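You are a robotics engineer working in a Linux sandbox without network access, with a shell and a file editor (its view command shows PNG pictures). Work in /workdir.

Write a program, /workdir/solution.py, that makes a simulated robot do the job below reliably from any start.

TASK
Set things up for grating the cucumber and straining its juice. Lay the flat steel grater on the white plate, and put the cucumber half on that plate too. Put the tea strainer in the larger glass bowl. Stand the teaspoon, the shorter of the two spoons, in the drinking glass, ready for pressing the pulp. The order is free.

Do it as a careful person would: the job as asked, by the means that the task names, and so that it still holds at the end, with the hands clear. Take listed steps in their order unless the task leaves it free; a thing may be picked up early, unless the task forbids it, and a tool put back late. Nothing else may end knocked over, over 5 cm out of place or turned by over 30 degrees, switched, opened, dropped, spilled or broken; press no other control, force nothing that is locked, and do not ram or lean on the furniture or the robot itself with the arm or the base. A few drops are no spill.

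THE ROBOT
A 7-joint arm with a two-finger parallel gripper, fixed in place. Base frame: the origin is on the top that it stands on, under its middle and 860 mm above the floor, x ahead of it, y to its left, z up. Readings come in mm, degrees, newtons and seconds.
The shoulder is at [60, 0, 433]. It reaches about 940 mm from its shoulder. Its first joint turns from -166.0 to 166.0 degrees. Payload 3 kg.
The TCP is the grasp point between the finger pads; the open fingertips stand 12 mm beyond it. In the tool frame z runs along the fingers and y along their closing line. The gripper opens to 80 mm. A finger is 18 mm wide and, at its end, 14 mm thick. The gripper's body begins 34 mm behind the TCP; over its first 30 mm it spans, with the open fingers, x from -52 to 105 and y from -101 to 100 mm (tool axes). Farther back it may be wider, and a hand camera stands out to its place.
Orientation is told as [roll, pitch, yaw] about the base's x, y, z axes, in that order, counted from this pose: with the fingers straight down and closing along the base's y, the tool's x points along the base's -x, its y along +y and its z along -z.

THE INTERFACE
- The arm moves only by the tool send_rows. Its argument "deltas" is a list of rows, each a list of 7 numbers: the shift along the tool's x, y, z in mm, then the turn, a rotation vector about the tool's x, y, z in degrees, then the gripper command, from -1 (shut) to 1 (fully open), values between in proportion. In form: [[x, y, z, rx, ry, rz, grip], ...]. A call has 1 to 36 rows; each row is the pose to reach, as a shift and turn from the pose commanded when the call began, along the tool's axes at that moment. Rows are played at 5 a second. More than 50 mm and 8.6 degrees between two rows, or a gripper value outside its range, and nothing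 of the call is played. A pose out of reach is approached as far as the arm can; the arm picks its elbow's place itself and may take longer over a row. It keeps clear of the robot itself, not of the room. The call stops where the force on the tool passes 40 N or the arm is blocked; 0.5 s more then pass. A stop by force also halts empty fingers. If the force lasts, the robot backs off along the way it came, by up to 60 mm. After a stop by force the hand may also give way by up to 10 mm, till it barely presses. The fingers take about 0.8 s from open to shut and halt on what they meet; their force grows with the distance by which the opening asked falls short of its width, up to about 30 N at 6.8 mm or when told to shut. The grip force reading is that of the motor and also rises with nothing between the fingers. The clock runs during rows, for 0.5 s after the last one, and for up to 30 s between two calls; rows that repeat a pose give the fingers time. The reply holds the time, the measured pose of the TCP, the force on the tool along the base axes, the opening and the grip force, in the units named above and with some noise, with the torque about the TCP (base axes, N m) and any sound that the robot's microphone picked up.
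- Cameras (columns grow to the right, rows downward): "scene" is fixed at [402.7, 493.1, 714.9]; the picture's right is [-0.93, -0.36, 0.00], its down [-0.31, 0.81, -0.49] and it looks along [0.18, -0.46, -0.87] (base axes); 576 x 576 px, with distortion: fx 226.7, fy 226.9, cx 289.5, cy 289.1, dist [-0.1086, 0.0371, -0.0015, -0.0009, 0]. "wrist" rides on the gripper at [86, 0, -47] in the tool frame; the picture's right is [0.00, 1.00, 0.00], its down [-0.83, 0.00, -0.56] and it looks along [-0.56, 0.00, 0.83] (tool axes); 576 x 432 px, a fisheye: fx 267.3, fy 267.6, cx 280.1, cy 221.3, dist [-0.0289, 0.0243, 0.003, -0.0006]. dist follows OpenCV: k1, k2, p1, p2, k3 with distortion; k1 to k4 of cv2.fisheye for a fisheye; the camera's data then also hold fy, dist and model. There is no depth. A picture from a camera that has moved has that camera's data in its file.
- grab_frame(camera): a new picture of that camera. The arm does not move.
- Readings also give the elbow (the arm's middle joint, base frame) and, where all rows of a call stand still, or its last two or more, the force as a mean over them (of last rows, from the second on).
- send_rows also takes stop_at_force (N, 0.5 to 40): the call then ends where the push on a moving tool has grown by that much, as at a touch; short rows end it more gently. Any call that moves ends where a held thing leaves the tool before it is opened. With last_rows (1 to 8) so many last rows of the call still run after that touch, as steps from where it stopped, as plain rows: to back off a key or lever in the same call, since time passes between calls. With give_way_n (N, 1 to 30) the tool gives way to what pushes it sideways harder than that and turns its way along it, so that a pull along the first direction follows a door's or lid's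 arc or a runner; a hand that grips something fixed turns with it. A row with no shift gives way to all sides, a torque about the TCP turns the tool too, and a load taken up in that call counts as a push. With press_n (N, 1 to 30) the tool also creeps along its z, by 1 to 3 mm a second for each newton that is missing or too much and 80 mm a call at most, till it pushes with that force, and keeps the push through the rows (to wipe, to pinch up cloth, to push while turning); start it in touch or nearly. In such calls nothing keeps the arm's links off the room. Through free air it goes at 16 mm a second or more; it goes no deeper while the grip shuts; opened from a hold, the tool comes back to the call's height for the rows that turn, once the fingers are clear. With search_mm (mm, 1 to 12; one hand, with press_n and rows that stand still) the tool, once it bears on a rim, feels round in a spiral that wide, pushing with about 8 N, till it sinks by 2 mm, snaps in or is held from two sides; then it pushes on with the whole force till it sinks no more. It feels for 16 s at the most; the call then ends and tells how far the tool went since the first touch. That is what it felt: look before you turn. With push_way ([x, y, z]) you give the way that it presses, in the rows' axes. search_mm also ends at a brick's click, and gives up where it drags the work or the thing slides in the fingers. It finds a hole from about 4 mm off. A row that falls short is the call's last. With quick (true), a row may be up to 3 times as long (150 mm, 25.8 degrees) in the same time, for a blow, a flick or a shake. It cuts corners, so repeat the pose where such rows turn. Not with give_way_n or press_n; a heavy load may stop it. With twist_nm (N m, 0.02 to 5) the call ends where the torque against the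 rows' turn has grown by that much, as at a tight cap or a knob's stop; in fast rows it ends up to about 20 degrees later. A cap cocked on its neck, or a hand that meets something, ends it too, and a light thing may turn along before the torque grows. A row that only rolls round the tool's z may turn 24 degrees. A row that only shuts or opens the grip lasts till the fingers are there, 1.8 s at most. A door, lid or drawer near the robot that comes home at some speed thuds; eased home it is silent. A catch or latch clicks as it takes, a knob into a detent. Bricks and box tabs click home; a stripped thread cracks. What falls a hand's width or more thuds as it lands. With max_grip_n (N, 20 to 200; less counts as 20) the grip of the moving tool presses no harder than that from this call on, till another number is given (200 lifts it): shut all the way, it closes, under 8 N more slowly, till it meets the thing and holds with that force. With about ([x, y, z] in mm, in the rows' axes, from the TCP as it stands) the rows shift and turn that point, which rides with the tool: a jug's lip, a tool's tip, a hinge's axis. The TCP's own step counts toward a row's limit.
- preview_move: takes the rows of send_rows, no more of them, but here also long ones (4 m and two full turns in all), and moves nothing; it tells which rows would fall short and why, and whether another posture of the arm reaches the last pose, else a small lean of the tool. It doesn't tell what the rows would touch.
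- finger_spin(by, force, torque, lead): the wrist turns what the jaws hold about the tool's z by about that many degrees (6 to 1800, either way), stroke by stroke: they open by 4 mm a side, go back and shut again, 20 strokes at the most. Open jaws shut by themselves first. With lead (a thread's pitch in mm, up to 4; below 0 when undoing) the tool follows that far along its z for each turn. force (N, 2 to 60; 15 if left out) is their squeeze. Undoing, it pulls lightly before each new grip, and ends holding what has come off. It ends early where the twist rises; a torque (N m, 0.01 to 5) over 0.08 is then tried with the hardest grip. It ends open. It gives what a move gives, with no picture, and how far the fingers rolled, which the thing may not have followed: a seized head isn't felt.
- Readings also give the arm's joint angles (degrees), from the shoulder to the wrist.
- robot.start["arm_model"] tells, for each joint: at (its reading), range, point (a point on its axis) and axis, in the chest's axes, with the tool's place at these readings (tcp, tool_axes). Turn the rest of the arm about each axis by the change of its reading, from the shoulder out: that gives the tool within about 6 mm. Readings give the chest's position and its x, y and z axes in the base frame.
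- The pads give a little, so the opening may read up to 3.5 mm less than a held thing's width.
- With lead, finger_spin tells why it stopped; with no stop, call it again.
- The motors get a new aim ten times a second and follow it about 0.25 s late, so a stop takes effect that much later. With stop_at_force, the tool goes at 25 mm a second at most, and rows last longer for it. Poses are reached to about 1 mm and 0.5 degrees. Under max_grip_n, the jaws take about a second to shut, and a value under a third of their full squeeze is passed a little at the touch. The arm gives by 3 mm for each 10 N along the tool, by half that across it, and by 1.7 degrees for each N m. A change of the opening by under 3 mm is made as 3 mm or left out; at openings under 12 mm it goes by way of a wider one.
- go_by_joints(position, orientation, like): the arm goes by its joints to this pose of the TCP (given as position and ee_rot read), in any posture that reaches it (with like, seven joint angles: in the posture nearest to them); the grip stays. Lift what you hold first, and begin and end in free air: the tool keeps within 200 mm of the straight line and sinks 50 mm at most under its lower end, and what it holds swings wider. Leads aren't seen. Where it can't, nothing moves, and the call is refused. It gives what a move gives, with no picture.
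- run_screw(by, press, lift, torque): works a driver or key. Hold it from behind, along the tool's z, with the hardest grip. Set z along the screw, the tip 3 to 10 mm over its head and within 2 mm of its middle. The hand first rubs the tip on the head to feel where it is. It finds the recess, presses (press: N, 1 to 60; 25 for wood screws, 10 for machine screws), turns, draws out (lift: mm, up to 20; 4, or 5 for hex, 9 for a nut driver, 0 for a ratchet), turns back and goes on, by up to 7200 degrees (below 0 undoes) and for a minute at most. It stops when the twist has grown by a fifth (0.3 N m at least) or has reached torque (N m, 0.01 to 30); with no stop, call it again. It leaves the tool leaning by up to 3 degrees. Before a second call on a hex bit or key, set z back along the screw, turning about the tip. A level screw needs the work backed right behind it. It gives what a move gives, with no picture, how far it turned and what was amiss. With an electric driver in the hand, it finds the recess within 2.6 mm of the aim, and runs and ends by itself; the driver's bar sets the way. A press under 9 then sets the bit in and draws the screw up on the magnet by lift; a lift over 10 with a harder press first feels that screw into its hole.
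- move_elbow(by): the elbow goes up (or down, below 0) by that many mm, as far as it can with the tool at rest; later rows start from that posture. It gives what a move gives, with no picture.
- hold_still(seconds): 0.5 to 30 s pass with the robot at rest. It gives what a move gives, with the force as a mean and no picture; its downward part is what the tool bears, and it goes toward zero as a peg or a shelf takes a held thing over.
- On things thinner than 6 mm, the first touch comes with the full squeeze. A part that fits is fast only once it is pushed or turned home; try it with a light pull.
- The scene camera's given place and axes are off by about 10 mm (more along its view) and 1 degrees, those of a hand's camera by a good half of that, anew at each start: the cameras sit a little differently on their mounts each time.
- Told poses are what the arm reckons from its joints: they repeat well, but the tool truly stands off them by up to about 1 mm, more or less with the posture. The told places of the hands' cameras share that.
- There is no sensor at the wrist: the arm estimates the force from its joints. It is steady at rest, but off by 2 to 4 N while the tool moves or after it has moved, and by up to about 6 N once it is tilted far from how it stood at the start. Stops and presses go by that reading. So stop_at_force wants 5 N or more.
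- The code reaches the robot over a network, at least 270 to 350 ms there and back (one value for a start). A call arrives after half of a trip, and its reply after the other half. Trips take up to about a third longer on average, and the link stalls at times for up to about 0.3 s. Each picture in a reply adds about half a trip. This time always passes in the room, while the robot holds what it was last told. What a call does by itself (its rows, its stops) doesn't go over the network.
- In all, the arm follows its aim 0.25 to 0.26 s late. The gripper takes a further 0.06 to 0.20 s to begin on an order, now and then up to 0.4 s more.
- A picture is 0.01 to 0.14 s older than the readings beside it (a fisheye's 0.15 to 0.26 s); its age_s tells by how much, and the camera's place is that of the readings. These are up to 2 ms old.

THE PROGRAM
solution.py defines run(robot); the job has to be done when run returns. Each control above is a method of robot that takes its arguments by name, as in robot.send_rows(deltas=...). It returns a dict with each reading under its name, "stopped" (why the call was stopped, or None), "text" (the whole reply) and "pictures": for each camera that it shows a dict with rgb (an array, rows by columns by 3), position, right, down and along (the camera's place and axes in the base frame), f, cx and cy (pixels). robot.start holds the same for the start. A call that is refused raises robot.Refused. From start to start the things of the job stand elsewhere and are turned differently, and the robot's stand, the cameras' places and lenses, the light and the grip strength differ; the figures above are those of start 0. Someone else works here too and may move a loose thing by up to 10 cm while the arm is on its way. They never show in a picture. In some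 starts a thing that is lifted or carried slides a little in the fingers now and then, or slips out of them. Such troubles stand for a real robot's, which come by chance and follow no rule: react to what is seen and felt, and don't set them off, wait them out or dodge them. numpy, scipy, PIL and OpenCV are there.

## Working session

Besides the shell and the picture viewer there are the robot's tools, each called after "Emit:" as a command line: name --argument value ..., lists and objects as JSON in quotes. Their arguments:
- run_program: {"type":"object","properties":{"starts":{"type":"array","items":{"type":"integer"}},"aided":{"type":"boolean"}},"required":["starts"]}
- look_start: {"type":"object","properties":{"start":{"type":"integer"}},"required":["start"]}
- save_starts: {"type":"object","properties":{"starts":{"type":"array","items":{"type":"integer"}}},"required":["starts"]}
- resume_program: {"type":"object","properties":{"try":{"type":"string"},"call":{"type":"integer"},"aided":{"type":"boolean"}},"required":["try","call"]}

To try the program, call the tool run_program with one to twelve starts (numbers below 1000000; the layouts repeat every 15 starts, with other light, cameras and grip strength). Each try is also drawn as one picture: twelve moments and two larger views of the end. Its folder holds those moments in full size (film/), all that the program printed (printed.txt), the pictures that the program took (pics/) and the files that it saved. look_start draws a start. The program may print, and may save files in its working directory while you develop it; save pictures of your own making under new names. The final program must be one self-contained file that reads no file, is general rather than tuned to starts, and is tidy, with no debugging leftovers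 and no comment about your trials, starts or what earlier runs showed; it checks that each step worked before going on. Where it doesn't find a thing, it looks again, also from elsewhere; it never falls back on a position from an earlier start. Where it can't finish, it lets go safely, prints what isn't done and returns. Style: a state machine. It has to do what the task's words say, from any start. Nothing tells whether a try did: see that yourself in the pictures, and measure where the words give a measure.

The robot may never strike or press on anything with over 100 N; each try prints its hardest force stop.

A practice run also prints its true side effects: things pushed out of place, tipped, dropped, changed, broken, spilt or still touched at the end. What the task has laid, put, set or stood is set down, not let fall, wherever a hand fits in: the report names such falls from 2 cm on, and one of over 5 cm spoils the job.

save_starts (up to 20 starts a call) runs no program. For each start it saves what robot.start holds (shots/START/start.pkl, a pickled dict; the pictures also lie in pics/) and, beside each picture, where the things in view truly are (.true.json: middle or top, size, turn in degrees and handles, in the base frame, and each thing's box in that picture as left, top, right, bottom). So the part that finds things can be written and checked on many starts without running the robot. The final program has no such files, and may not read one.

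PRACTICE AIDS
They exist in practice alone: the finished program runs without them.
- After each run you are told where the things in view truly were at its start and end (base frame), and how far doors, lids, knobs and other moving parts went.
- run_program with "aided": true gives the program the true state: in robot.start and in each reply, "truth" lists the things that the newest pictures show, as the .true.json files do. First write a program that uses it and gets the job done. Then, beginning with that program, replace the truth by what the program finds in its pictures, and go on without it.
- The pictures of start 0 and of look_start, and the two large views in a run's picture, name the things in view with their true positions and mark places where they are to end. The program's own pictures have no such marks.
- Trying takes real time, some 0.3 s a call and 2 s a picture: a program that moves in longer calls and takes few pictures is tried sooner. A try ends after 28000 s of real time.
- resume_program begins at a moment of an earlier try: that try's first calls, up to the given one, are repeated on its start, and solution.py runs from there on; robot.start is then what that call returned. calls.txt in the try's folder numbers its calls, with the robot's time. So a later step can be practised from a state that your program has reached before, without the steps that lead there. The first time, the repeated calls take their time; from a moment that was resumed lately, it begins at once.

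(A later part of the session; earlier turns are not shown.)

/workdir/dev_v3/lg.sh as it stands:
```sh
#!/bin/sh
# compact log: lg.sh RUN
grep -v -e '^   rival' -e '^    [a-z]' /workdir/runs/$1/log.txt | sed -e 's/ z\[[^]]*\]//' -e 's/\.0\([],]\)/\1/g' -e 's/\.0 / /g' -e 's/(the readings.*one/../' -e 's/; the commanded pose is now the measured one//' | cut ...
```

```bash
cd /workdir/dev; cat s1_arm.py s2_space.py
```

```text
import itertools
from dataclasses import dataclass, field, replace
from enum import Enum, auto
from functools import lru_cache, partial

import cv2
import numpy as np
from scipy.optimize import least_squares
from scipy.sparse.csgraph import dijkstra
from scipy.spatial.transform import Rotation

# Lengths are in mm, angles in degrees, places in the base frame. The table top is z = 0.

UP = np.array([0.0, 0.0, 1.0])


# ---------------------------------------------------------------- geometry

def turn(axis, angle):
    """Rotation matrices about the x, y or z axis (0, 1, 2) for an array of angles."""
    angle = np.radians(angle)
    i, j = (axis + 1) % 3, (axis + 2) % 3
    m = np.zeros(np.shape(angle) + (3, 3))
    m[..., axis, axis] = 1
    m[..., i, i] = m[..., j, j] = np.cos(angle)
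    m[..., j, i] = np.sin(angle)
    m[..., i, j] = -np.sin(angle)
    return m


def frame(place=(0, 0, 0), yaw=0.0, pitch=0.0, roll=0.0):
    """4 x 4 poses; the arguments broadcast. A positive pitch lowers the x axis."""
    axes = turn(2, yaw) @ turn(1, pitch) @ turn(0, roll)
    place = np.asarray(place, float)
    pose = np.zeros(np.broadcast_shapes(axes.shape[:-2], place.shape[:-1]) + (4, 4))
    pose[..., :3, :3], pose[..., :3, 3], pose[..., 3, 3] = axes, place, 1
    return pose


def apply(pose, points):
    return np.asarray(points) @ np.swapaxes(pose[..., :3, :3], -1, -2) + pose[..., None, :3, 3]


def shifted(pose, by):
    pose = pose.copy()
    pose[..., :3, 3] += by
    return pose


def heading(vector):
    return np.degrees(np.arctan2(vector[..., 1], vector[..., 0]))


def unit(angle):
    return turn(2, angle)[..., 0]


def wrap(angle):
    return (angle + 180) % 360 - 180


def length(vector):
    return np.linalg.norm(vector, axis=-1)


def pose_gap(a, b):
    """Distance and angle between two poses."""
    return length(a[:3, 3] - b[:3, 3]), np.degrees(Rotation.from_matrix(a[:3, :3].T @ b[:3, :3]).magnitude())


def between(a, b, step, angle_step=6.0):
    """Poses along the straight way from a to b, the last of them b."""
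    distance, angle = pose_gap(a, b)
    count = max(1, int(np.ceil(max(distance / step, angle / angle_step))))
    share = np.arange(1, count + 1)[:, None] / count
    poses = frame(a[:3, 3] + share * (b[:3, 3] - a[:3, 3]))
    spin = Rotation.from_matrix(a[:3, :3].T @ b[:3, :3]).as_rotvec()
    poses[:, :3, :3] = a[:3, :3] @ Rotation.from_rotvec(share * spin).as_matrix()
    return poses


def through(poses, step):
    """Poses along the straight ways from each of the poses to the next."""
    return np.concatenate([between(a, b, step) for a, b in zip(poses, poses[1:])])


def combinations(*values):
    """One array for each argument; together they run through all combinations."""
    return np.array(list(itertools.product(*values)), float).T


# ---------------------------------------------------------------- the arm

SHOULDER = np.array([60.0, 0.0, 433.0])
UPPER_ARM, FOREARM, ELBOW_OFFSET, WRIST_OFFSET, TOOL_LENGTH = 316.0, 384.0, 82.5, 88.0, 207.0
LINK_STEPS = np.array([[0, 0, 0], [0, 0, 0], [ELBOW_OFFSET, 0, UPPER_ARM], [-ELBOW_OFFSET, 0, FOREARM],
                       [0, 0, 0], [-WRIST_OFFSET, 0, 0], [0, 0, TOOL_LENGTH]])
JOINT_AXES = (2, 1, 2, 1, 2, 1, 2)
JOINT_LOW = np.array([-160, -95, -160, 34, -160, -27, -203])
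JOINT_HIGH = np.array([160, 95, 160, 168, 160, 150, 113])
DOWN = frame(pitch=180)
FULL_OPENING = 80.0
FINGERTIP = np.array([9.0, 14.0, 12.0])     # half its width, its thickness, its length beyond the TCP

# Balls (x, y, z, radius) that cover the links, each in the frame of its own joint.
LINK_BALLS = {
    2: [(0, 0, 170, 65), (20, 20, 250, 68), (82, 50, 316, 62)],
    3: [(0, -50, 0, 62), (-60, -10, 70, 66), (-82, 0, 130, 62)],
    4: [(0, 0, -200, 58), (0, 45, -150, 56), (0, 75, -90, 52), (0, 80, -35, 52), (0, 78, 0, 56)],
    5: [(0, 0, 0, 58), (-45, 0, 0, 56), (-88, 0, 20, 50), (-88, 0, -35, 52)],
}
HAND_BALLS = np.array(
    [(x, y, -46, 12) for x in (-9, 9) for y in np.linspace(-90, 90, 11)]
    + [(0, y, -72, 29) for y in np.linspace(-75, 75, 5)]
    + [(0, 0, -125, 47), (0, -68, -128, 38), (0, 75, -105, 22),
       (94, 0, -59, 21), (68, 0, -76, 11), (48, 0, -87, 12), (-40, 0, -64, 19), (-40, 0, -82, 19)])


def finger_balls(opening):
    return np.array([(x, side * (opening / 2 + y), z, radius) for side in (-1, 1)
                     for x, y, z, radius in [(-3, 7, 5, 7), (3, 7, 5, 7), (0, 8, -6, 9), (0, 14, -17, 10),
                                             (0, 17, -27, 11)]])


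def fingertip_corners(opening):
    x, y = combinations((-FINGERTIP[0], FINGERTIP[0]), (-opening / 2 - FINGERTIP[1], opening / 2 + FINGERTIP[1]))
    return np.column_stack([x, y, np.full(4, FINGERTIP[2])])


def link_frames(joints):
    """The frames of the seven joints and of the TCP, for joint angles of shape (..., 7)."""
    joints = np.asarray(joints, float)
    frames = np.zeros(joints.shape[:-1] + (8, 4, 4))
    frames[..., 3, 3] = 1
    axes, place = np.eye(3), SHOULDER
    for i in range(7):
        axes = axes @ turn(JOINT_AXES[i], joints[..., i])
        frames[..., i, :3, :3], frames[..., i, :3, 3] = axes, place
        place = place + axes @ LINK_STEPS[i]
    frames[..., 7, :3, :3], frames[..., 7, :3, 3] = axes, place
    return frames


def tool_pose(joints):
    return link_frames(joints)[..., 7, :, :]


def postures(poses):
    """All postures that reach each of the poses, by steps of the last joint: (pose index, joints)."""
    last = np.arange(JOINT_LOW[6], JOINT_HIGH[6], 3.0)
    axes = poses[:, None, :3, :3] @ turn(2, -last)
    reach = poses[:, None, :3, 3] - TOOL_LENGTH * axes[..., 2] + WRIST_OFFSET * axes[..., 0] - SHOULDER
    upper, fore = np.hypot(UPPER_ARM, ELBOW_OFFSET), np.hypot(FOREARM, ELBOW_OFFSET)
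    bend = ((reach ** 2).sum(-1) - upper ** 2 - fore ** 2) / (2 * upper * fore)
    q4 = np.arccos(np.clip(bend, -1, 1)) + np.arctan(ELBOW_OFFSET / UPPER_ARM) + np.arctan(ELBOW_OFFSET / FOREARM)
    across = ELBOW_OFFSET * (np.cos(q4) - 1) - UPPER_ARM * np.sin(q4)
    along = ELBOW_OFFSET * np.sin(q4) + UPPER_ARM * np.cos(q4) + FOREARM
    local = np.einsum("nkij,nki->nkj", axes, reach)
    sine = -local[..., 1] / across
    index, k = np.nonzero((abs(bend) < 1) & (abs(sine) < 1))
    q5 = np.arcsin(sine[index, k])
    q5, index, k = np.r_[q5, np.pi - q5], np.r_[index, index], np.r_[k, k]
    q6 = np.arctan2(across[index, k] * np.cos(q5), along[index, k]) - np.arctan2(*local[index, k].T[[0, 2]])
    q4, q5, q6 = np.degrees(q4[index, k]), wrap(np.degrees(q5)), wrap(np.degrees(q6))
    m = axes[index, k] @ turn(1, -q6) @ turn(2, -q5) @ turn(1, -q4)
    sign = np.where(m[:, 2, 0] <= 0, 1, -1)
    q1 = heading(sign[:, None] * m[:, :2, 2])
    q2 = sign * np.degrees(np.arccos(np.clip(m[:, 2, 2], -1, 1)))
    q3 = np.degrees(np.arctan2(sign * m[:, 2, 1], -sign * m[:, 2, 0]))
    joints = np.column_stack([q1, q2, q3, q4, q5, q6, last[k]])
    inside = within_limits(joints)
    return index[inside], joints[inside]


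def within_limits(joints, slack=0.0):
    return ((joints > JOINT_LOW - slack) & (joints < JOINT_HIGH + slack)).all(-1)


def awkwardness(joints):
    """Grows as the elbow swings aside, the wrist rolls over or a joint nears its limit."""
    room = np.minimum(joints - JOINT_LOW, JOINT_HIGH - joints)
    swing = joints[..., 2] * np.sin(np.radians(np.maximum(abs(joints[..., 1]), 15)))
    return (swing / 25) ** 2 + (joints[..., 4] / 90) ** 2 + (np.maximum(0, 1 - room / 15) ** 2).sum(-1)


def follow(joints, poses):
    """The postures that the arm takes along rows (least joint motion), or None if it falls short."""
    joints, way = np.array(joints, float), []
    for pose in poses:
        for _ in range(4):
            frames = link_frames(joints)
            axes, tool = frames[np.arange(7), :3, JOINT_AXES], frames[7]
            jacobian = np.vstack([np.cross(axes, tool[:3, 3] - frames[:7, :3, 3]).T / 1000, axes.T])
            error = np.r_[(pose[:3, 3] - tool[:3, 3]) / 1000, cv2.Rodrigues(pose[:3, :3] @ tool[:3, :3].T)[0][:, 0]]
            if length(error) < 2e-4:
                break
            step = jacobian.T @ np.linalg.solve(jacobian @ jacobian.T + 1e-6 * np.eye(6), error)
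            joints = joints + np.degrees(step)
        if length(error) > 3e-3 or not within_limits(joints, slack=3.0):
            return None
        way.append(joints)
    return np.array(way)


def arm_balls(frames):
    """Middles and radii of the balls round the links, for link frames."""
    balls = [np.array(b, float) for b in LINK_BALLS.values()]
    middles = [apply(frames[..., i, :, :], b[:, :3]) for i, b in zip(LINK_BALLS, balls)]
    return np.concatenate(middles, -2), np.concatenate(balls)[:, 3]


# ---------------------------------------------------------------- free space

TABLE_HALF = np.array([750.0, 400.0])       # in the table's frame, y points to the wall
FLAT_THINGS = 20.0                          # always kept clear for things that are not looked for
TALL_THINGS = 95.0                          # kept clear in free moves with an empty hand
LIFT_HEIGHT, CARRY_HEIGHT = 40.0, 92.0      # a load is lifted to the one, and goes over the other only at need
NO_LOAD = np.zeros((0, 4))


@dataclass
class Block:
    """A box in a frame, its upright edges rounded by a radius; with no size but the radius it is a cylinder."""
    pose: np.ndarray
    half: tuple
    heights: tuple
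    margin: float
    radius: float = 0.0

    def distance(self, points):
        local = (points - self.pose[:3, 3]) @ self.pose[:3, :3]
        x, y = abs(local[..., 0]) - self.half[0], abs(local[..., 1]) - self.half[1]
        side = np.hypot(np.maximum(x, 0), np.maximum(y, 0)) + np.minimum(np.maximum(x, y), 0) - self.radius
        over = np.maximum(local[..., 2] - self.heights[1], self.heights[0] - local[..., 2])
        outside = np.hypot(np.maximum(side, 0), np.maximum(over, 0))
        return outside + np.minimum(np.maximum(side, over), 0) - self.margin


@dataclass
class Vessel:
    """A hollow round thing, given by the line of its inner wall as (radius, height) points."""
    middle: np.ndarray
    profile: tuple
    margin: float

    def distance(self, points):
        spot = length(points[..., :2] - self.middle[:2]) + 1j * points[..., 2]
        corners = [complex(*corner) for corner in self.profile]
        gaps = [abs(spot - a - np.clip(((spot - a) / (b - a)).real, 0, 1) * (b - a))
                for a, b in zip(corners, corners[1:])]
        return np.min(gaps, axis=0) - self.margin


def block(pose, xs, ys, heights, margin):
    return Block(pose @ frame([np.mean(xs), np.mean(ys), 0]), (np.ptp(xs) / 2, np.ptp(ys) / 2), heights, margin)


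def post(place, radius, top, margin):
    return Block(frame([place[0], place[1], 0]), (0, 0), (-50, top), margin, radius)


FOOT_RADIUS = 138.0
STAND = [block(frame(), (-190, 147), (-130, 216), (68, 103), 7), post((0, 0), FOOT_RADIUS, 70, 7),
         post((-155, 170), 32, 1300, 20)]
COLUMN = [post(SHOULDER, 85, 490, 15), block(frame(), (-95, 110), (-95, 95), (100, 220), 15)]


def furniture(table):
    """The wall with its shelf and brackets, and what stands beyond the table's two ends."""
    return [block(table, (-2000, 2000), (412, 900), (-900, 2000), 15),
            block(table, (-700, 400), (224, 450), (545, 800), 22),
            *[block(table, (x - 30, x + 65), ys, (low, 560), 22)
              for x in (-540, 220) for ys, low in (((370, 450), 355), ((320, 450), 440), ((250, 450), 500))],
            block(table, (-1500, -770), (-230, 450), (-900, 330), 15),
            block(table, (770, 1500), (-230, 450), (-900, 280), 15)]


def table_edges(table):
    x, y = TABLE_HALF
    return [block(table, xs, ys, (-900, 0), 60) for xs, ys in
            (((-2000, -x), (-2000, 2000)), ((x, 2000), (-2000, 2000)), ((-2000, 2000), (-2000, -y)))]


def clearance(obstacles, middles, radii):
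    """The least free distance of balls of shape (..., n, 3) from the obstacles."""
    least = np.full(middles.shape[:-2], np.inf)
    for obstacle in obstacles if len(radii) else ():
        least = np.minimum(least, (obstacle.distance(middles) - radii).min(-1))
    return least


@dataclass
class Space:
    """The obstacles of a move, the opening of the fingers, and balls round what they hold (tool frame).

    Zones are regions in which things may stand. In short moves at the work, fingers and load may enter them,
    and the load may touch the vessels. Berths are regions that only free moves go round. Clutter is what
    the middle of a load is not carried over, as long as there is another way.
    """
    obstacles: list
    zones: list = field(default_factory=list)
    berths: list = field(default_factory=list)
    vessels: list = field(default_factory=list)
    clutter: list = field(default_factory=list)
    opening: float = FULL_OPENING
    load: np.ndarray = field(default_factory=NO_LOAD.copy)

    def hand_room(self, poses):
        """Free distance round the hand. Fingers and load may come down to the table, the rest may not."""
        balls = np.vstack([HAND_BALLS, finger_balls(self.opening), self.load])
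        middles = apply(poses, balls[:, :3])
        body, hand = middles[..., :len(HAND_BALLS), :], slice(len(balls) - len(self.load))
        return np.minimum.reduce([clearance(self.obstacles + STAND + COLUMN, middles, balls[:, 3]),
                                  clearance(self.vessels, middles[..., hand, :], balls[hand, 3]),
                                  clearance(self.zones, body, HAND_BALLS[:, 3]),
                                  (body[..., 2] - HAND_BALLS[:, 3]).min(-1) - FLAT_THINGS])

    def load_room(self, obstacles, poses):
        return clearance(obstacles, apply(poses, self.load[:, :3]), self.load[:, 3])

    def lowest(self, poses):
        """The height of the lowest point of fingers and load."""
        balls = np.vstack([finger_balls(self.opening), self.load])
        return (apply(poses, balls[:, :3])[..., 2] - balls[:, 3]).min(-1)

    def load_middle(self, poses):
        return apply(poses, self.load[:, :3].sum(0, keepdims=True) / max(len(self.load), 1))

    def clutter_room(self, regions, poses):
        return clearance(regions, self.load_middle(poses), np.array([25.0]))

    def floor(self, places):
        """The height of what lies under the places: the floor of a vessel, or the table."""
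        heights = np.zeros(len(places))
        for vessel in self.vessels:
            heights[length(places[:, :2] - vessel.middle[:2]) < vessel.profile[-1][0]] = vessel.profile[0][1]
        return heights

    def arm_room(self, joints):
        middles, radii = arm_balls(link_frames(joints))
        outer = slice(-len(LINK_BALLS[4]) - len(LINK_BALLS[5]), None)
        return np.minimum.reduce([clearance(self.obstacles + self.zones + self.vessels + STAND, middles, radii),
                                  clearance(COLUMN, middles[..., outer, :], radii[outer]),
                                  (middles[..., 2] - radii).min(-1) - FLAT_THINGS])

    def travel_room(self, joints):
        """Free distances for free moves, in columns: from obstacles, zones, berths, things on the table, clutter."""
        poses, balls = tool_pose(joints), np.vstack([HAND_BALLS, finger_balls(self.opening), self.load])
        middles, radii = apply(poses, balls[:, :3]), balls[:, 3]
        return np.stack([np.minimum(clearance(self.obstacles + STAND + COLUMN, middles, radii), self.arm_room(joints)),
                         clearance(self.zones, middles, radii), clearance(self.berths, middles, radii),
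                         (middles[..., 2] - radii).min(-1) - (FLAT_THINGS if len(self.load) else TALL_THINGS),
                         self.clutter_room(self.clutter, poses)], -1)

    def way_from(self, joints, poses):
        """The posture at the end of a free way along the poses, or None."""
        way = follow(joints, poses)
        if way is None or min(self.hand_room(poses).min(), self.arm_room(way).min()) < 0:
            return None
        return way[-1]

    def best_postures(self, poses, near, tries=10):
        """For each pose its cheapest free posture and the cost of that, which is infinite if there is none."""
        best, costs = np.zeros((len(poses), 7)), np.full(len(poses), np.inf)
        index, joints = postures(poses)
        cost = awkwardness(joints) + 0.3 * length(joints - near) / 90
        order = np.lexsort((cost, index))
        rank = np.arange(len(order)) - np.searchsorted(index[order], index[order])
        order = order[(rank % 2 == 0) & (rank < 2 * tries)]
        index, joints = index[order], joints[order]
        room = self.arm_room(joints)
        cost = np.where(room > 0, cost[order] + np.maximum(0, 1 - room / 30) ** 2, np.inf)
        order = np.argsort(-cost)
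        best[index[order]], costs[index[order]] = joints[order], cost[order]
        return best, costs

    def waypoints(self, start, goal, count, spread):
        """Postures strewn about the way from start to goal. Some are at the height of that way, some over its ends."""
        rng, shares = np.random.default_rng(0), np.linspace(0, 1, count)[:, None]
        straight = start + shares * (goal - start)
        strewn, level = straight + rng.normal(0, spread, (count, 7)), tool_pose(straight)
        level[:, 2, 3] = np.linspace(level[0, 2, 3], level[-1, 2, 3], count)
        level[::2, :3, 3] = rng.permutation(level[::2, :3, 3])
        level = shifted(level, spread * rng.normal(0, (5, 5, 0.4), (count, 3)))
        level, costs = self.best_postures(level, (start + goal) / 2, tries=3)
        risen = [follow(end, between(tool_pose(end), shifted(tool_pose(end), 90 * UP), 30)) for end in (start, goal)]
        return np.vstack([strewn[within_limits(strewn)], level[np.isfinite(costs)],
                          *[way for way in risen if way is not None]])

    def route(self, start, goal, margin=(15, 15, 12, 6, 10)):
        """Postures that lead from start to goal by straight, free legs in joint space, or None."""
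        ends = np.array([start, goal])
        end_room, end_places = np.minimum(self.travel_room(ends), margin) - 2, tool_pose(ends)[:, :3, 3]

        def free(joints):
            away = length(tool_pose(joints)[:, None, :3, 3] - end_places)[..., None]
            return (self.travel_room(joints) > np.minimum(margin, (end_room + 0.1 * away).min(1))).all(-1)

        for count, spread, leg in ((0, 0, np.inf), (120, 12, 500), (300, 30, 70)):
            vias = self.waypoints(start, goal, count, spread) if count else ends[:0]
            nodes = np.vstack([ends, vias[free(vias)] if count else vias])
            places = tool_pose(nodes)[:, :3, 3]
            gaps = length(nodes[:, None] - nodes) + 0.2 * length(places[:, None] - places)
            costs = 20 + gaps + gaps ** 2 / leg
            proven = set()
            for _ in range(1 + count):
                before = dijkstra(costs, indices=0, return_predecessors=True)[1]
                if before[1] < 0:
                    break
                path = [1]
                while path[0] != 0:
                    path.insert(0, before[path[0]])
                for a, b in zip(path, path[1:]):
                    if (a, b) not in proven:
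                        steps = int(abs(nodes[a] - nodes[b]).max() / 1.5) + 2
                        if not free(np.linspace(nodes[a], nodes[b], steps)).all():
                            costs[a, b] = costs[b, a] = 0
                            break
                        proven.add((a, b))
                else:
                    return nodes[path[1:]]
        return None

    def careful_route(self, start, goal):
        """A route on which a load that slipped out would do least harm: as low and as clear of clutter as can be."""
        if not len(self.load):
            return self.route(start, goal)
        ends = tool_pose([start, goal])
        clutter = [region for region in self.clutter if self.clutter_room([region], ends).min() > -20]
        height = max(self.load_middle(ends)[..., 2].max() + 3, CARRY_HEIGHT)
        for extra, shrink in ((0, 0), (0, 45), (60, 0), (60, 45), (60, 2000), (2000, 2000)):
            regions = [replace(region, margin=region.margin - shrink) for region in clutter]
            ceiling = block(frame(), (-2000, 2000), (-2000, 2000), (height + extra + 35, 9000), 0)
            route = replace(self, clutter=regions + [ceiling]).route(start, goal)
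            note("route", (extra, shrink), route, self)
            if route is not None:
                return route
        return None


# ---------------------------------------------------------------- driving the arm

class Trouble(Exception):
    """A step did not come off."""


class Arm:
    """Moves the robot and keeps its newest reading and the pose that it was last told."""

    def __init__(self, robot):
        self.robot = robot
        self.grip = 1.0
        self.take(robot.start)

    def take(self, reading, told=None):
        """Notes a reply; tells whether the tool got to the pose that it was told."""
        self.reading = reading
        roll, pitch, yaw = reading["ee_rot"]
        self.pose = frame(reading["position"], yaw, pitch, roll) @ DOWN
        self.joints = np.array(reading["joint angles"], float)
        self.width = reading["width"]
        distance, angle = pose_gap(self.pose, self.pose if told is None else told)
        arrived = not reading["stopped"] and distance < 4.0 and angle < 2.0
        self.told = told if arrived and told is not None else self.pose
        return arrived

    def play(self, poses, **options):
        """Plays the poses as rows; tells whether all of them were reached."""
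        for first in range(0, len(poses), 36):
            part = np.array(poses[first:first + 36])
            steps = np.linalg.inv(self.told) @ part
            rows = np.column_stack([steps[:, :3, 3], Rotation.from_matrix(steps[:, :3, :3]).as_rotvec(degrees=True),
                                    np.full(len(part), self.grip)])
            if not self.take(self.robot.send_rows(deltas=rows.tolist(), **options), part[-1]):
                return False
        return True

    def glide(self, *goals, step=20.0, **options):
        """Goes straight from goal to goal, by so many mm a row."""
        return self.play(through([self.told, *goals], step), **options)

    def set_opening(self, opening, **options):
        self.grip = 2 * opening / FULL_OPENING - 1
        return self.play([self.told] * 3, **options)

    def held_width(self):
        """The width of what the shut fingers hold. After a stop they are given time to finish closing."""
        if self.reading["stopped"]:
            self.set_opening(0)
        return self.width

    def swing(self, goal, space, splits=2):
        """Goes straight in joint space, in pieces short enough for the tool to keep near each chord.

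        A piece that is refused is halved, and in the end played as rows.
        """
        way = np.linspace(self.joints, goal, 21)
        poses = tool_pose(way)
        places = poses[:, :3, 3]
        bulge = length(places - np.linspace(places[0], places[-1], 21)).max()
        if bulge > 120 or places[:, 2].min() < min(places[0, 2], places[-1, 2]) - 30:
            return self.swing(way[10], space, splits) and self.swing(goal, space, splits)
        angles = Rotation.from_matrix((poses[-1] @ DOWN)[:3, :3]).as_euler("xyz", degrees=True)
        try:
            return self.take(self.robot.go_by_joints(position=places[-1].tolist(), orientation=angles.tolist(),
                                                     like=way[-1].tolist()), poses[-1])
        except self.robot.Refused:
            note("refused", splits, self.joints, way[-1], places[0], places[-1])
            if splits:
                return self.swing(way[10], space, splits - 1) and self.swing(goal, space, splits - 1)
        rows = through([self.told, *poses[4::4]], 25)
        return space.way_from(self.joints, rows) is not None and self.play(rows)

    def travel(self, goal, space):
        """Goes to a posture by a free way; tells whether it got there."""
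        route = space.careful_route(self.joints, goal)
        return route is not None and all(self.swing(posture, space) for posture in route)
```

```bash
cd /workdir/dev; grep -n "def locate" -A42 s5_models.py | tail -24; cat lg.sh sm.sh; cat rec.py; cat t49.py; ls ../runs | tail -12
```

```text
107-            if score > 1.5 * self.least:
108-                return pose, score
109-        if self.handled and wide and "roll" in self.freedoms:
110-            x, z, pitch, roll = combinations((-5, 0, 5), range(-16, 9, 8), range(-16, 17, 8), range(-30, 31, 10))
111-            about = frame(self.middle(pose), heading(pose[:2, 0]))
112-            tilts = about @ frame(np.column_stack([x, 0 * x, z]), 0, pitch, roll) @ np.linalg.inv(about)
113-            pose, score = max((pose, score), self.fit_among(tilts @ pose, chart.views, 8), key=lambda fit: fit[1])
114-        return pose, score
115-
116-    def stays_at(self, pose):
117-        """Whether this is a vessel that a close look has shown at about that pose."""
118-        return bool(self.wall and self.seen and pose_gap(pose, self.pose)[0] < 12)
119-
120-    def was_left_near(self, pose):
121-        return bool(self.handled and length(self.middle(pose) - self.middle()) < 200)
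122-
123-    def is_believed(self, pose, score):
124-        """Far from where it was, a thing has to show well.
125-
126-        A vessel may show poorly just where it stood, and a thing that is found nowhere else near where it was left.
127-        """
128-        if self.seen and length(self.middle(pose) - self.middle()) > 300:
129-            return score >= self.least + 0.1
130-        expected = self.stays_at(pose) or self.lost and self.was_left_near(pose)
#!/bin/sh
# compact log: lg.sh RUN
grep -v -e '^    [a-z]' -e '^== CHOOSE' -e '^== LIFT' -e '^== GRASP' -e '^== APPROACH' -e '^== LOWER' -e '^== RECOVER' -e '^== CARRY' -e '^== PLACE' /workdir/runs/$1/log.txt | sed -e 's/\.0\([],]\)/\1/g' -e 's/\.0 / /g' -e 's/, /,/g' -e 's/^   / /' -e 's/the force on the tool/force/' | cut -c1-170
#!/bin/sh
# short summary: sm.sh RUNPREFIX
for d in /workdir/runs/$1_*; do s=$(basename $d); echo "#### $s"; ./lg.sh $s | grep -e '^[A-Z]' -e 'left the tool' -e 'practice' -e 'blocked' -e 'passed' -e DANG -e FINISH -e 'plan.*PARK' -e 'plan.*DRAG' -e 'SURVEY [a-z]' -e Traceback -e Error | grep -v -e '^Done' -e 'SURVEY  call' -e 'has slipped out' | cut -c1-100; done
import pickle,cv2,numpy as np,sys
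sys.path.insert(0,'/workdir/dev')
import sol
from sol import *
def load(run):
    r=pickle.load(open(f'/workdir/runs/{run}/rec.pkl','rb'))
    return r
def rgb(r,i): return cv2.imdecode(r['pics'][i]['pic']['rgb'],1)
def view(r,i,**k):
    p=r['pics'][i]; pic=dict(p['pic']); pic['rgb']=rgb(r,i)
    return View(pic,p['pose'],p['width'],r['mount'],**k)
def sheet(ims,out,cols=3,scale=1.0):
    ims=[cv2.resize(i,None,fx=scale,fy=scale,interpolation=cv2.INTER_AREA if scale<1 else cv2.INTER_CUBIC) for i in ims]
    h=max(i.shape[0] for i in ims); w=max(i.shape[1] for i in ims)
    rows=-(-len(ims)//cols); S=np.zeros((rows*h,cols*w,3),np.uint8)
    for k,i in enumerate(ims): S[k//cols*h:k//cols*h+i.shape[0],k%cols*w:k%cols*w+i.shape[1]]=i
    cv2.imwrite(out,S[...,::-1])
if __name__=='__main__':
    r=load(sys.argv[1]); ims=[]
    for i in sys.argv[2:]:
        im=rgb(r,int(i)).copy(); cv2.putText(im,i,(5,20),0,0.7,(255,0,0),2); ims.append(im)
    sheet(ims,'/tmp/s.png',3)
# re-run recorded in-target checks
from sol import *
import rec,sys,glob,time
for run in sys.argv[2:]:
    r=rec.load(run); T=all_things(); J={j.thing.name:j for j in all_jobs(T)}
    for x in r['rec']:
        if x['what']!='check' or x['name']!=sys.argv[1]: continue
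        j=J[x['name']]; j.target.pose=x['target']; th=j.thing
        vs=[rec.view(r,i) for i in range(x['pic']-x['n']+1,x['pic']+1)]
        tr=[t for i in range(x['pic']+1) for t in r['pics'][i]['truth'] or [] if t['name']==x['name']][-1]
        if length(x['target'][:2,3]-tr['centre'][:2])>70 and np.random.rand()<0.7: continue
        out=[]; t0=time.time()
        for up in (1,-1):
            R=j.in_target(j.rests); p,s=th.fit_among(R[R[:,2,2]*up>0],vs,span=1.5)
            out.append('%.2f/%.2f err %.0f t%.0f'%(s,j.sign.scores(p[None],vs)[0],length(apply(p,[[0,0,24]])[0]-tr['centre']),np.degrees(np.arccos(p[2,2]))))
        print(run,x['pic'],'true t',tr['tilt'],'|',' | '.join(out),round(time.time()-t0,1),flush=True)
030_start49
030_start50
031_start51
031_start52
031_start53
031_start54
031_start55
032_start56
032_start57
032_start58
032_start60
032_start61
```

```bash
cd /workdir/dev; ./lg.sh 032_61 | cut -c1-170 | sed -n '/LIFT tea strainer/,/CHOOSE/p' | head -70
```

```text
grep: /workdir/runs/032_61/log.txt: No such file or directory
```

```bash
cd /workdir/dev; grep -n -A75 'LIFT tea strainer' ../runs/032_start61/log.txt | head -120 | cut -c1-190
```

```text
178:== LIFT tea strainer call 243 t 608
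179-   hold w 17.0 n 34 present 0.83 best 0.86 [2, 0, -4]  [411, -61, 98] y1 t0 true [412, -62, 98] y2 t1 err 1.2 pic 90
180-== CARRY tea strainer call 245 t 611
181-   placing 1.1 DELIVER [209, 392, 57] y40 t33  tool tilt 33 way [[272, 265, 153], [272, 265, 133], [202, 386, 133], [202, 386, 60]] shows True
182-   route extra (0, 0) [[356, 116, 113], [279, 271, 149]]
183-== LOWER tea strainer call 247 t 616
184-   hold w 17.0 n 34 present 0.69 best 0.69 [0, 0, 0]  [279, 271, 149] y40 t33 true [281, 270, 149] y41 t33 err 2.2 pic 91
185-   track large bowl score 0.02 seen 0.58 rival 0.24 at 61 [243, 422, 0] true [193, 463, 35] err 64.6 pic 91
186-LOWER: the large bowl does not show where it was
187-== RECOVER tea strainer call 248 t 616
188-== SIGHT tea strainer call 249 t 618
189-   route extra (0, 0) None
190-   route extra (0, 45) [[280, 241, 144], [305, 184, 150], [69, 397, 147], [69, 397, 87]]
191-   hold w 17.0 n 34 present 0.67 best 0.72 [2, 0, -2]  [69, 397, 87] y119 t32 true [70, 398, 86] y118 t34 err 1.6 pic 92
192-   find large bowl score 0.29 [319, 328, 0] true [193, 463, 35] err 184.7 pic 92 views 1
193-   route extra (0, 0) None
194-   route extra (0, 45) None
195-   route extra (60, 0) [[69, 397, 117], [82, 351, 87]]
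196-   hold w 17.0 n 34 present 0.75 best 0.85 [2, 0, 4]  [82, 350, 87] y-89 t32 true [83, 350, 85] y-87 t37 err 0.8 pic 93
197-   find large bowl score 0.35 [307, 353, 0] true [193, 463, 35] err 158.7 pic 93 views 1
198-SIGHT: the large bowl was not found
199-== RECOVER tea strainer call 257 t 642
200-== SIGHT tea strainer call 257 t 642
201-   route extra (0, 0) None
202-   route extra (0, 45) [[95, 340, 106], [94, 364, 146], [145, 426, 156], [180, 493, 156], [270, 540, 171]]
203-   hold w 17.0 n 34 present 0.72 best 0.77 [0, 0, 6]  [270, 539, 171] y15 t12 true [273, 539, 168] y16 t17 err 2.8 pic 94
204-   find large bowl score 0.34 [192, 463, 0] true [193, 463, 35] err 1.1 pic 94 views 1
205-   route extra (0, 0) None
206-   route extra (0, 45) [[181, 476, 141], [150, 404, 169], [63, 415, 107], [34, 396, 87]]
207-   hold w 17.0 n 34 present 0.66 best 0.78 [2, 0, 6]  [33, 395, 88] y-89 t32 true [35, 394, 84] y-86 t40 err 2.3 pic 95
208-   find large bowl score 0.24 [290, 373, 0] true [193, 463, 35] err 132.4 pic 95 views 1
209-   route extra (0, 0) None
210-   route extra (0, 45) [[1, 395, 101], [46, 435, 153], [134, 440, 156], [270, 540, 171]]
211-   hold w 16.6 n 34 present 0.51 best 0.66 [0, 0, 16]  [271, 540, 171] y15 t12 true [273, 540, 166] y16 t23 err 2.1 pic 96
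212-   find large bowl score 0.33 [367, 373, 0] true [193, 463, 35] err 195.7 pic 96 views 1
213-== CARRY tea strainer call 273 t 689
214-   placing 0.9 DELIVER [209, 392, 57] y40 t33  tool tilt 33 way [[272, 265, 153], [272, 265, 133], [202, 386, 133], [202, 386, 60]] shows True
215-   route extra (0, 0) None
216-   route extra (0, 45) [[316, 442, 168], [305, 332, 158], [279, 271, 149]]
217-== LOWER tea strainer call 276 t 697
218-   hold w 16.6 n 34 present 0.59 best 0.73 [0, 2, 8]  [279, 272, 150] y40 t33 true [280, 271, 144] y40 t45 err 1.1 pic 97
219-   (truth: large bowl [193, 463, 35] -> [173, 486, 35] tilt 0 tcp [272, 266, 153] )
220-   (truth: large bowl [173, 486, 35] -> [163, 496, 35] tilt 0 tcp [202, 387, 135] )
221-== PLACE tea strainer call 280 t 703
222-   !! send_rows call 281 stopped in row 4: the force on the tool changed by as much as was aske [203, 386, 70] w 16.6
223-   down off [0.2, 0.7, 10.0] F [1.2, 3.1, 2.1] w 16.6 gf 43.9
224-   (truth: tea strainer [210, 392, 62] -> [174, 362, 24] tilt 3 tcp [203, 387, 70] )
225-== CHECK tea strainer call 284 t 713
226-   find large bowl score 0.32 [163, 499, 0] true [163, 497, 35] err 1.7 pic 100 views 2
227-   find large bowl score 0.41 [162, 499, 0] true [163, 497, 35] err 2.0 pic 102 views 2
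228-   placed tea strainer score 0.11 met True [177, 469, 54] y131 t30 true [174, 362, 24] y40 t3 err 107.1 pic 102
229-== CHOOSE tea strainer call 294 t 733 real 843 MB 298
230-== LOCATE tea strainer call 294 t 733
231-   find large bowl score 0.37 [162, 499, 0] true [163, 497, 35] err 1.9 pic 104 views 2
232-   placed tea strainer score 0.06 met True [176, 466, 48] y147 t169 true [174, 362, 24] y40 t3 err 103.7 pic 104
233-   propped tea strainer score 0.54 (flat 0.49) [175, 364, 25] y40 t3 true [174, 362, 24] y40 t3 err 1.8 pic 107
234-   find tea strainer score 0.49 [175, 363, 24] y40 t0 true [174, 362, 24] y40 t3 err 1.8 pic 107 views 3
235-   propped tea strainer score 0.66 (flat 0.60) [175, 363, 26] y41 t6 true [174, 362, 24] y40 t3 err 1.6 pic 110
236-   find tea strainer score 0.60 [175, 363, 24] y40 t0 true [174, 362, 24] y40 t3 err 1.7 pic 110 views 3
237-== APPROACH tea strainer call 314 t 792
238-   plan 9.6 DELIVER [-10, 0, 22] 17 0.0 a26 b-12 cam+ [79, 21, -1, 150, -101, 25, -46] 
239-   track tea strainer score 0.73 seen 0.60 rival 0.74 at 2 [175, 364, 24] y40 t0 true [174, 362, 24] y40 t3 err 2.1 pic 111
240-== DESCEND tea strainer call 317 t 819
241-   track tea strainer score 0.72 seen 0.60 rival 0.72 at 0 [175, 364, 24] y41 t0 true [174, 362, 24] y40 t3 err 1.8 pic 112
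242-   down off [-0.2, 0.2, 0.4] F [3.9, -0.3, 2.7] w 36.5 gf 0.1
243-== GRASP tea strainer call 323 t 832
244-   shut off [-0.2, 0.2, 0.2] F [4.1, -0.2, 2.7] w 16.6 gf 43.9
245:== LIFT tea strainer call 326 t 835
246-   hold w 16.5 n 49 present 0.40 best 0.44 [2, -2, -4]  [154, 358, 109] y40 t0 true [153, 357, 108] y44 t3 err 1.2 pic 114
247-== CARRY tea strainer call 328 t 839
248-   placing 1.3 DELIVER [124, 485, 57] y20 t33  tool tilt 14 way [[214, 383, 152], [214, 383, 134], [115, 482, 134], [115, 482, 60]] shows True
249-   route extra (0, 0) [[223, 386, 148]]
250-== LOWER tea strainer call 329 t 843
251-   hold w 16.3 n 49 present 0.36 best 0.55 [0, 0, -4] SLID [223, 386, 147] y19 t37 true [222, 386, 149] y26 t34 err 1.4 pic 115
252-The tea strainer has slid in the fingers.
253-== CARRY tea strainer call 330 t 843
254-   placing 1.0 DELIVER [124, 485, 57] y20 t33  tool tilt 12 way [[214, 383, 152], [214, 383, 134], [115, 482, 134], [115, 482, 61]] shows True
255-   route extra (0, 0) [[223, 386, 148]]
256-== LOWER tea strainer call 331 t 845
257-   hold w 16.3 n 49 present 0.52 best 0.52 [0, 0, -4]  [223, 386, 147] y20 t33 true [222, 385, 149] y26 t30 err 1.5 pic 116
258-   track large bowl score 0.13 seen 0.37 rival 0.13 at 1 [163, 499, 0] true [162, 497, 35] err 2.8 pic 116
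259-   track large bowl score 0.09 seen 0.37 rival 0.17 at 37 [161, 499, 0] true [162, 497, 35] err 2.1 pic 117
260-LOWER: the large bowl does not show where it was
261-== RECOVER tea strainer call 335 t 851
262-== SIGHT tea strainer call 336 t 855
263-   route extra (0, 0) [[248, 350, 158], [94, 375, 168], [82, 427, 177]]
264-   hold w 16.3 n 49 present 0.22 best 0.29 [2, 2, -4] SLID [85, 427, 177] y3 t19 true [80, 428, 177] y10 t14 err 4.9 pic 118
265-   find large bowl score 0.23 [142, 384, 0] true [162, 497, 35] err 115.0 pic 118 views 1
266-   route extra (0, 0) None
267-   route extra (0, 45) None
268-   route extra (60, 0) [[-23, 421, 195], [-17, 344, 90]]
269-   hold w 16.3 n 49 present 0.49 best 0.48 [2, 0, -6]  [-17, 344, 90] y-52 t30 true [-19, 348, 92] y-49 t38 err 4.4 pic 119
270-   find large bowl score 0.22 [249, 316, 0] true [162, 497, 35] err 201.1 pic 119 views 1
271-   route extra (0, 0) None
272-   route extra (0, 45) None
273-   route extra (60, 0) None
274-   route extra (60, 45) None
275-   route extra (60, 2000) None
276-   route extra (2000, 2000) [[-55, 336, 99], [43, 356, 193], [254, 212, 153], [294, 160, 90]]
277-   hold w 16.0 n 49 present 0.30 best 0.34 [4, 4, -4]  [295, 160, 90] y172 t5 true [299, 157, 92] y179 t7 err 5.2 pic 120
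278-   find large bowl score 0.21 [155, 388, 0] true [162, 497, 35] err 108.9 pic 120 views 1
279-== CARRY tea strainer call 348 t 899
280-   placing 1.5 DELIVER [155, 539, 57] y-80 t33  tool tilt 12 way [[68, 403, 154], [68, 403, 136], [153, 550, 136], [153, 550, 63]] shows True
281-   route extra (0, 0) None
282-   route extra (0, 45) None
283-   route extra (60, 0) None
284-   route extra (60, 45) [[316, 201, 113], [319, 259, 135], [285, 338, 158], [172, 323, 145], [42, 389, 146], [70, 392, 148]]
285-== LOWER tea strainer call 354 t 931
286-   hold w 2.1 n 49 present 0.00 best 0.21 [0, -2, 32] DANGLES [70, 391, 148] y-80 t33 true [69, 396, 142] y-62 t83 err 4.6 pic 121
287-The tea strainer has slid in the fingers.
288-== CARRY tea strainer call 355 t 931
289-The tea strainer has turned in the fingers.
290-   placing 4.3 PARK [600, 155, 24] y-60 t0  tool tilt 31 way [[594, 167, 173], [594, 167, 23]] shows False
291-   route extra (0, 0) None
292-   route extra (0, 45) [[32, 333, 171], [282, 275, 171], [364, 229, 162], [472, 154, 174], [597, 158, 171]]
293-== LOWER tea strainer call 360 t 956
294-== PLACE tea strainer call 361 t 956
295-   !! send_rows call 362 stopped in row 16: the force on the tool changed by as much as was ask [594, 167, 41] w 2.1
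296-   down off [0.3, 0.4, 17.6] F [3.4, -0.4, 0.6] w 2.1 gf 44.3
297-   (truth: tea strainer [599, 155, 34] -> [605, 158, 27] tilt 41 tcp [594, 167, 41] )
```

```bash
cd /workdir/runs; for f in 0[12][0-9]_*/log.txt 03*/log.txt; do awk -v F=$(dirname $f) '/^== /{st=$2" "$3} /\(truth: (plate|large bowl|drinking glass)/{print F, st, $0}' $f; done | cut -c1-150 | tail -50
```

```text
012_start30 PLACE grater    (truth: plate [463, 290, 11] -> [469, 293, 11] tilt 0 tcp [488, 290, 20] )
012_start31 SIGHT tea    (truth: large bowl [193, 463, 35] -> [125, 525, 35] tilt 0 tcp [399, 333, 140] )
012_start31 CARRY tea    (truth: large bowl [125, 525, 35] -> [131, 533, 35] tilt 0 tcp [73, 425, 181] )
012_start31 CARRY tea    (truth: large bowl [132, 534, 35] -> [130, 540, 35] tilt 0 tcp [172, 396, 156] )
012_start31 LOWER tea    (truth: large bowl [130, 540, 35] -> [127, 547, 35] tilt 0 tcp [150, 487, 156] )
012_start31 CARRY tea    (truth: large bowl [127, 547, 35] -> [113, 569, 35] tilt 0 tcp [209, 412, 142] )
012_start31 CARRY tea    (truth: large bowl [113, 569, 35] -> [89, 614, 35] tilt 0 tcp [178, 472, 143] )
013_start35 CARRY teaspoon    (truth: drinking glass [418, -532, 46] -> [399, -546, 46] tilt 0 tcp [420, -528, 191] )
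013_start35 PLACE teaspoon    (truth: drinking glass [401, -546, 46] -> [405, -541, 48] tilt 4 tcp [398, -496, 152] )
013_start37 GRASP teaspoon    (truth: drinking glass [615, 467, 46] -> [618, 459, 46] tilt 0 tcp [655, 484, 106] )
019_start40 PLACE grater    (truth: plate [271, -56, 11] -> [277, -62, 11] tilt 0 tcp [280, -77, 27] )
021_start45 GRASP grater    (truth: plate [462, 289, 11] -> [470, 292, 11] tilt 0 tcp [588, 327, 21] )
021_start48 APPROACH grater    (truth: plate [498, 227, 11] -> [466, 268, 11] tilt 0 tcp [628, 57, 163] )
021_start48 APPROACH grater    (truth: plate [466, 268, 11] -> [453, 286, 11] tilt 0 tcp [649, 79, 97] )
021_start48 PLACE tea    (truth: large bowl [236, 454, 35] -> [231, 466, 35] tilt 0 tcp [195, 319, 83] )
021_start49 PLACE grater    (truth: plate [455, -105, 11] -> [457, -111, 11] tilt 0 tcp [478, -119, 24] )
030_start48 GRASP tea    (truth: large bowl [236, 454, 35] -> [241, 455, 35] tilt 0 tcp [177, 372, 78] )
030_start49 LIFT grater    (truth: plate [454, -105, 11] -> [483, -43, 11] tilt 0 tcp [514, -269, 63] )
031_start55 PLACE tea    (truth: large bowl [562, 160, 36] -> [561, 155, 35] tilt 1 tcp [535, 115, 62] )
032_start61 LOWER tea    (truth: large bowl [193, 463, 35] -> [173, 486, 35] tilt 0 tcp [272, 266, 153] )
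032_start61 LOWER tea    (truth: large bowl [173, 486, 35] -> [163, 496, 35] tilt 0 tcp [202, 387, 135] )
```

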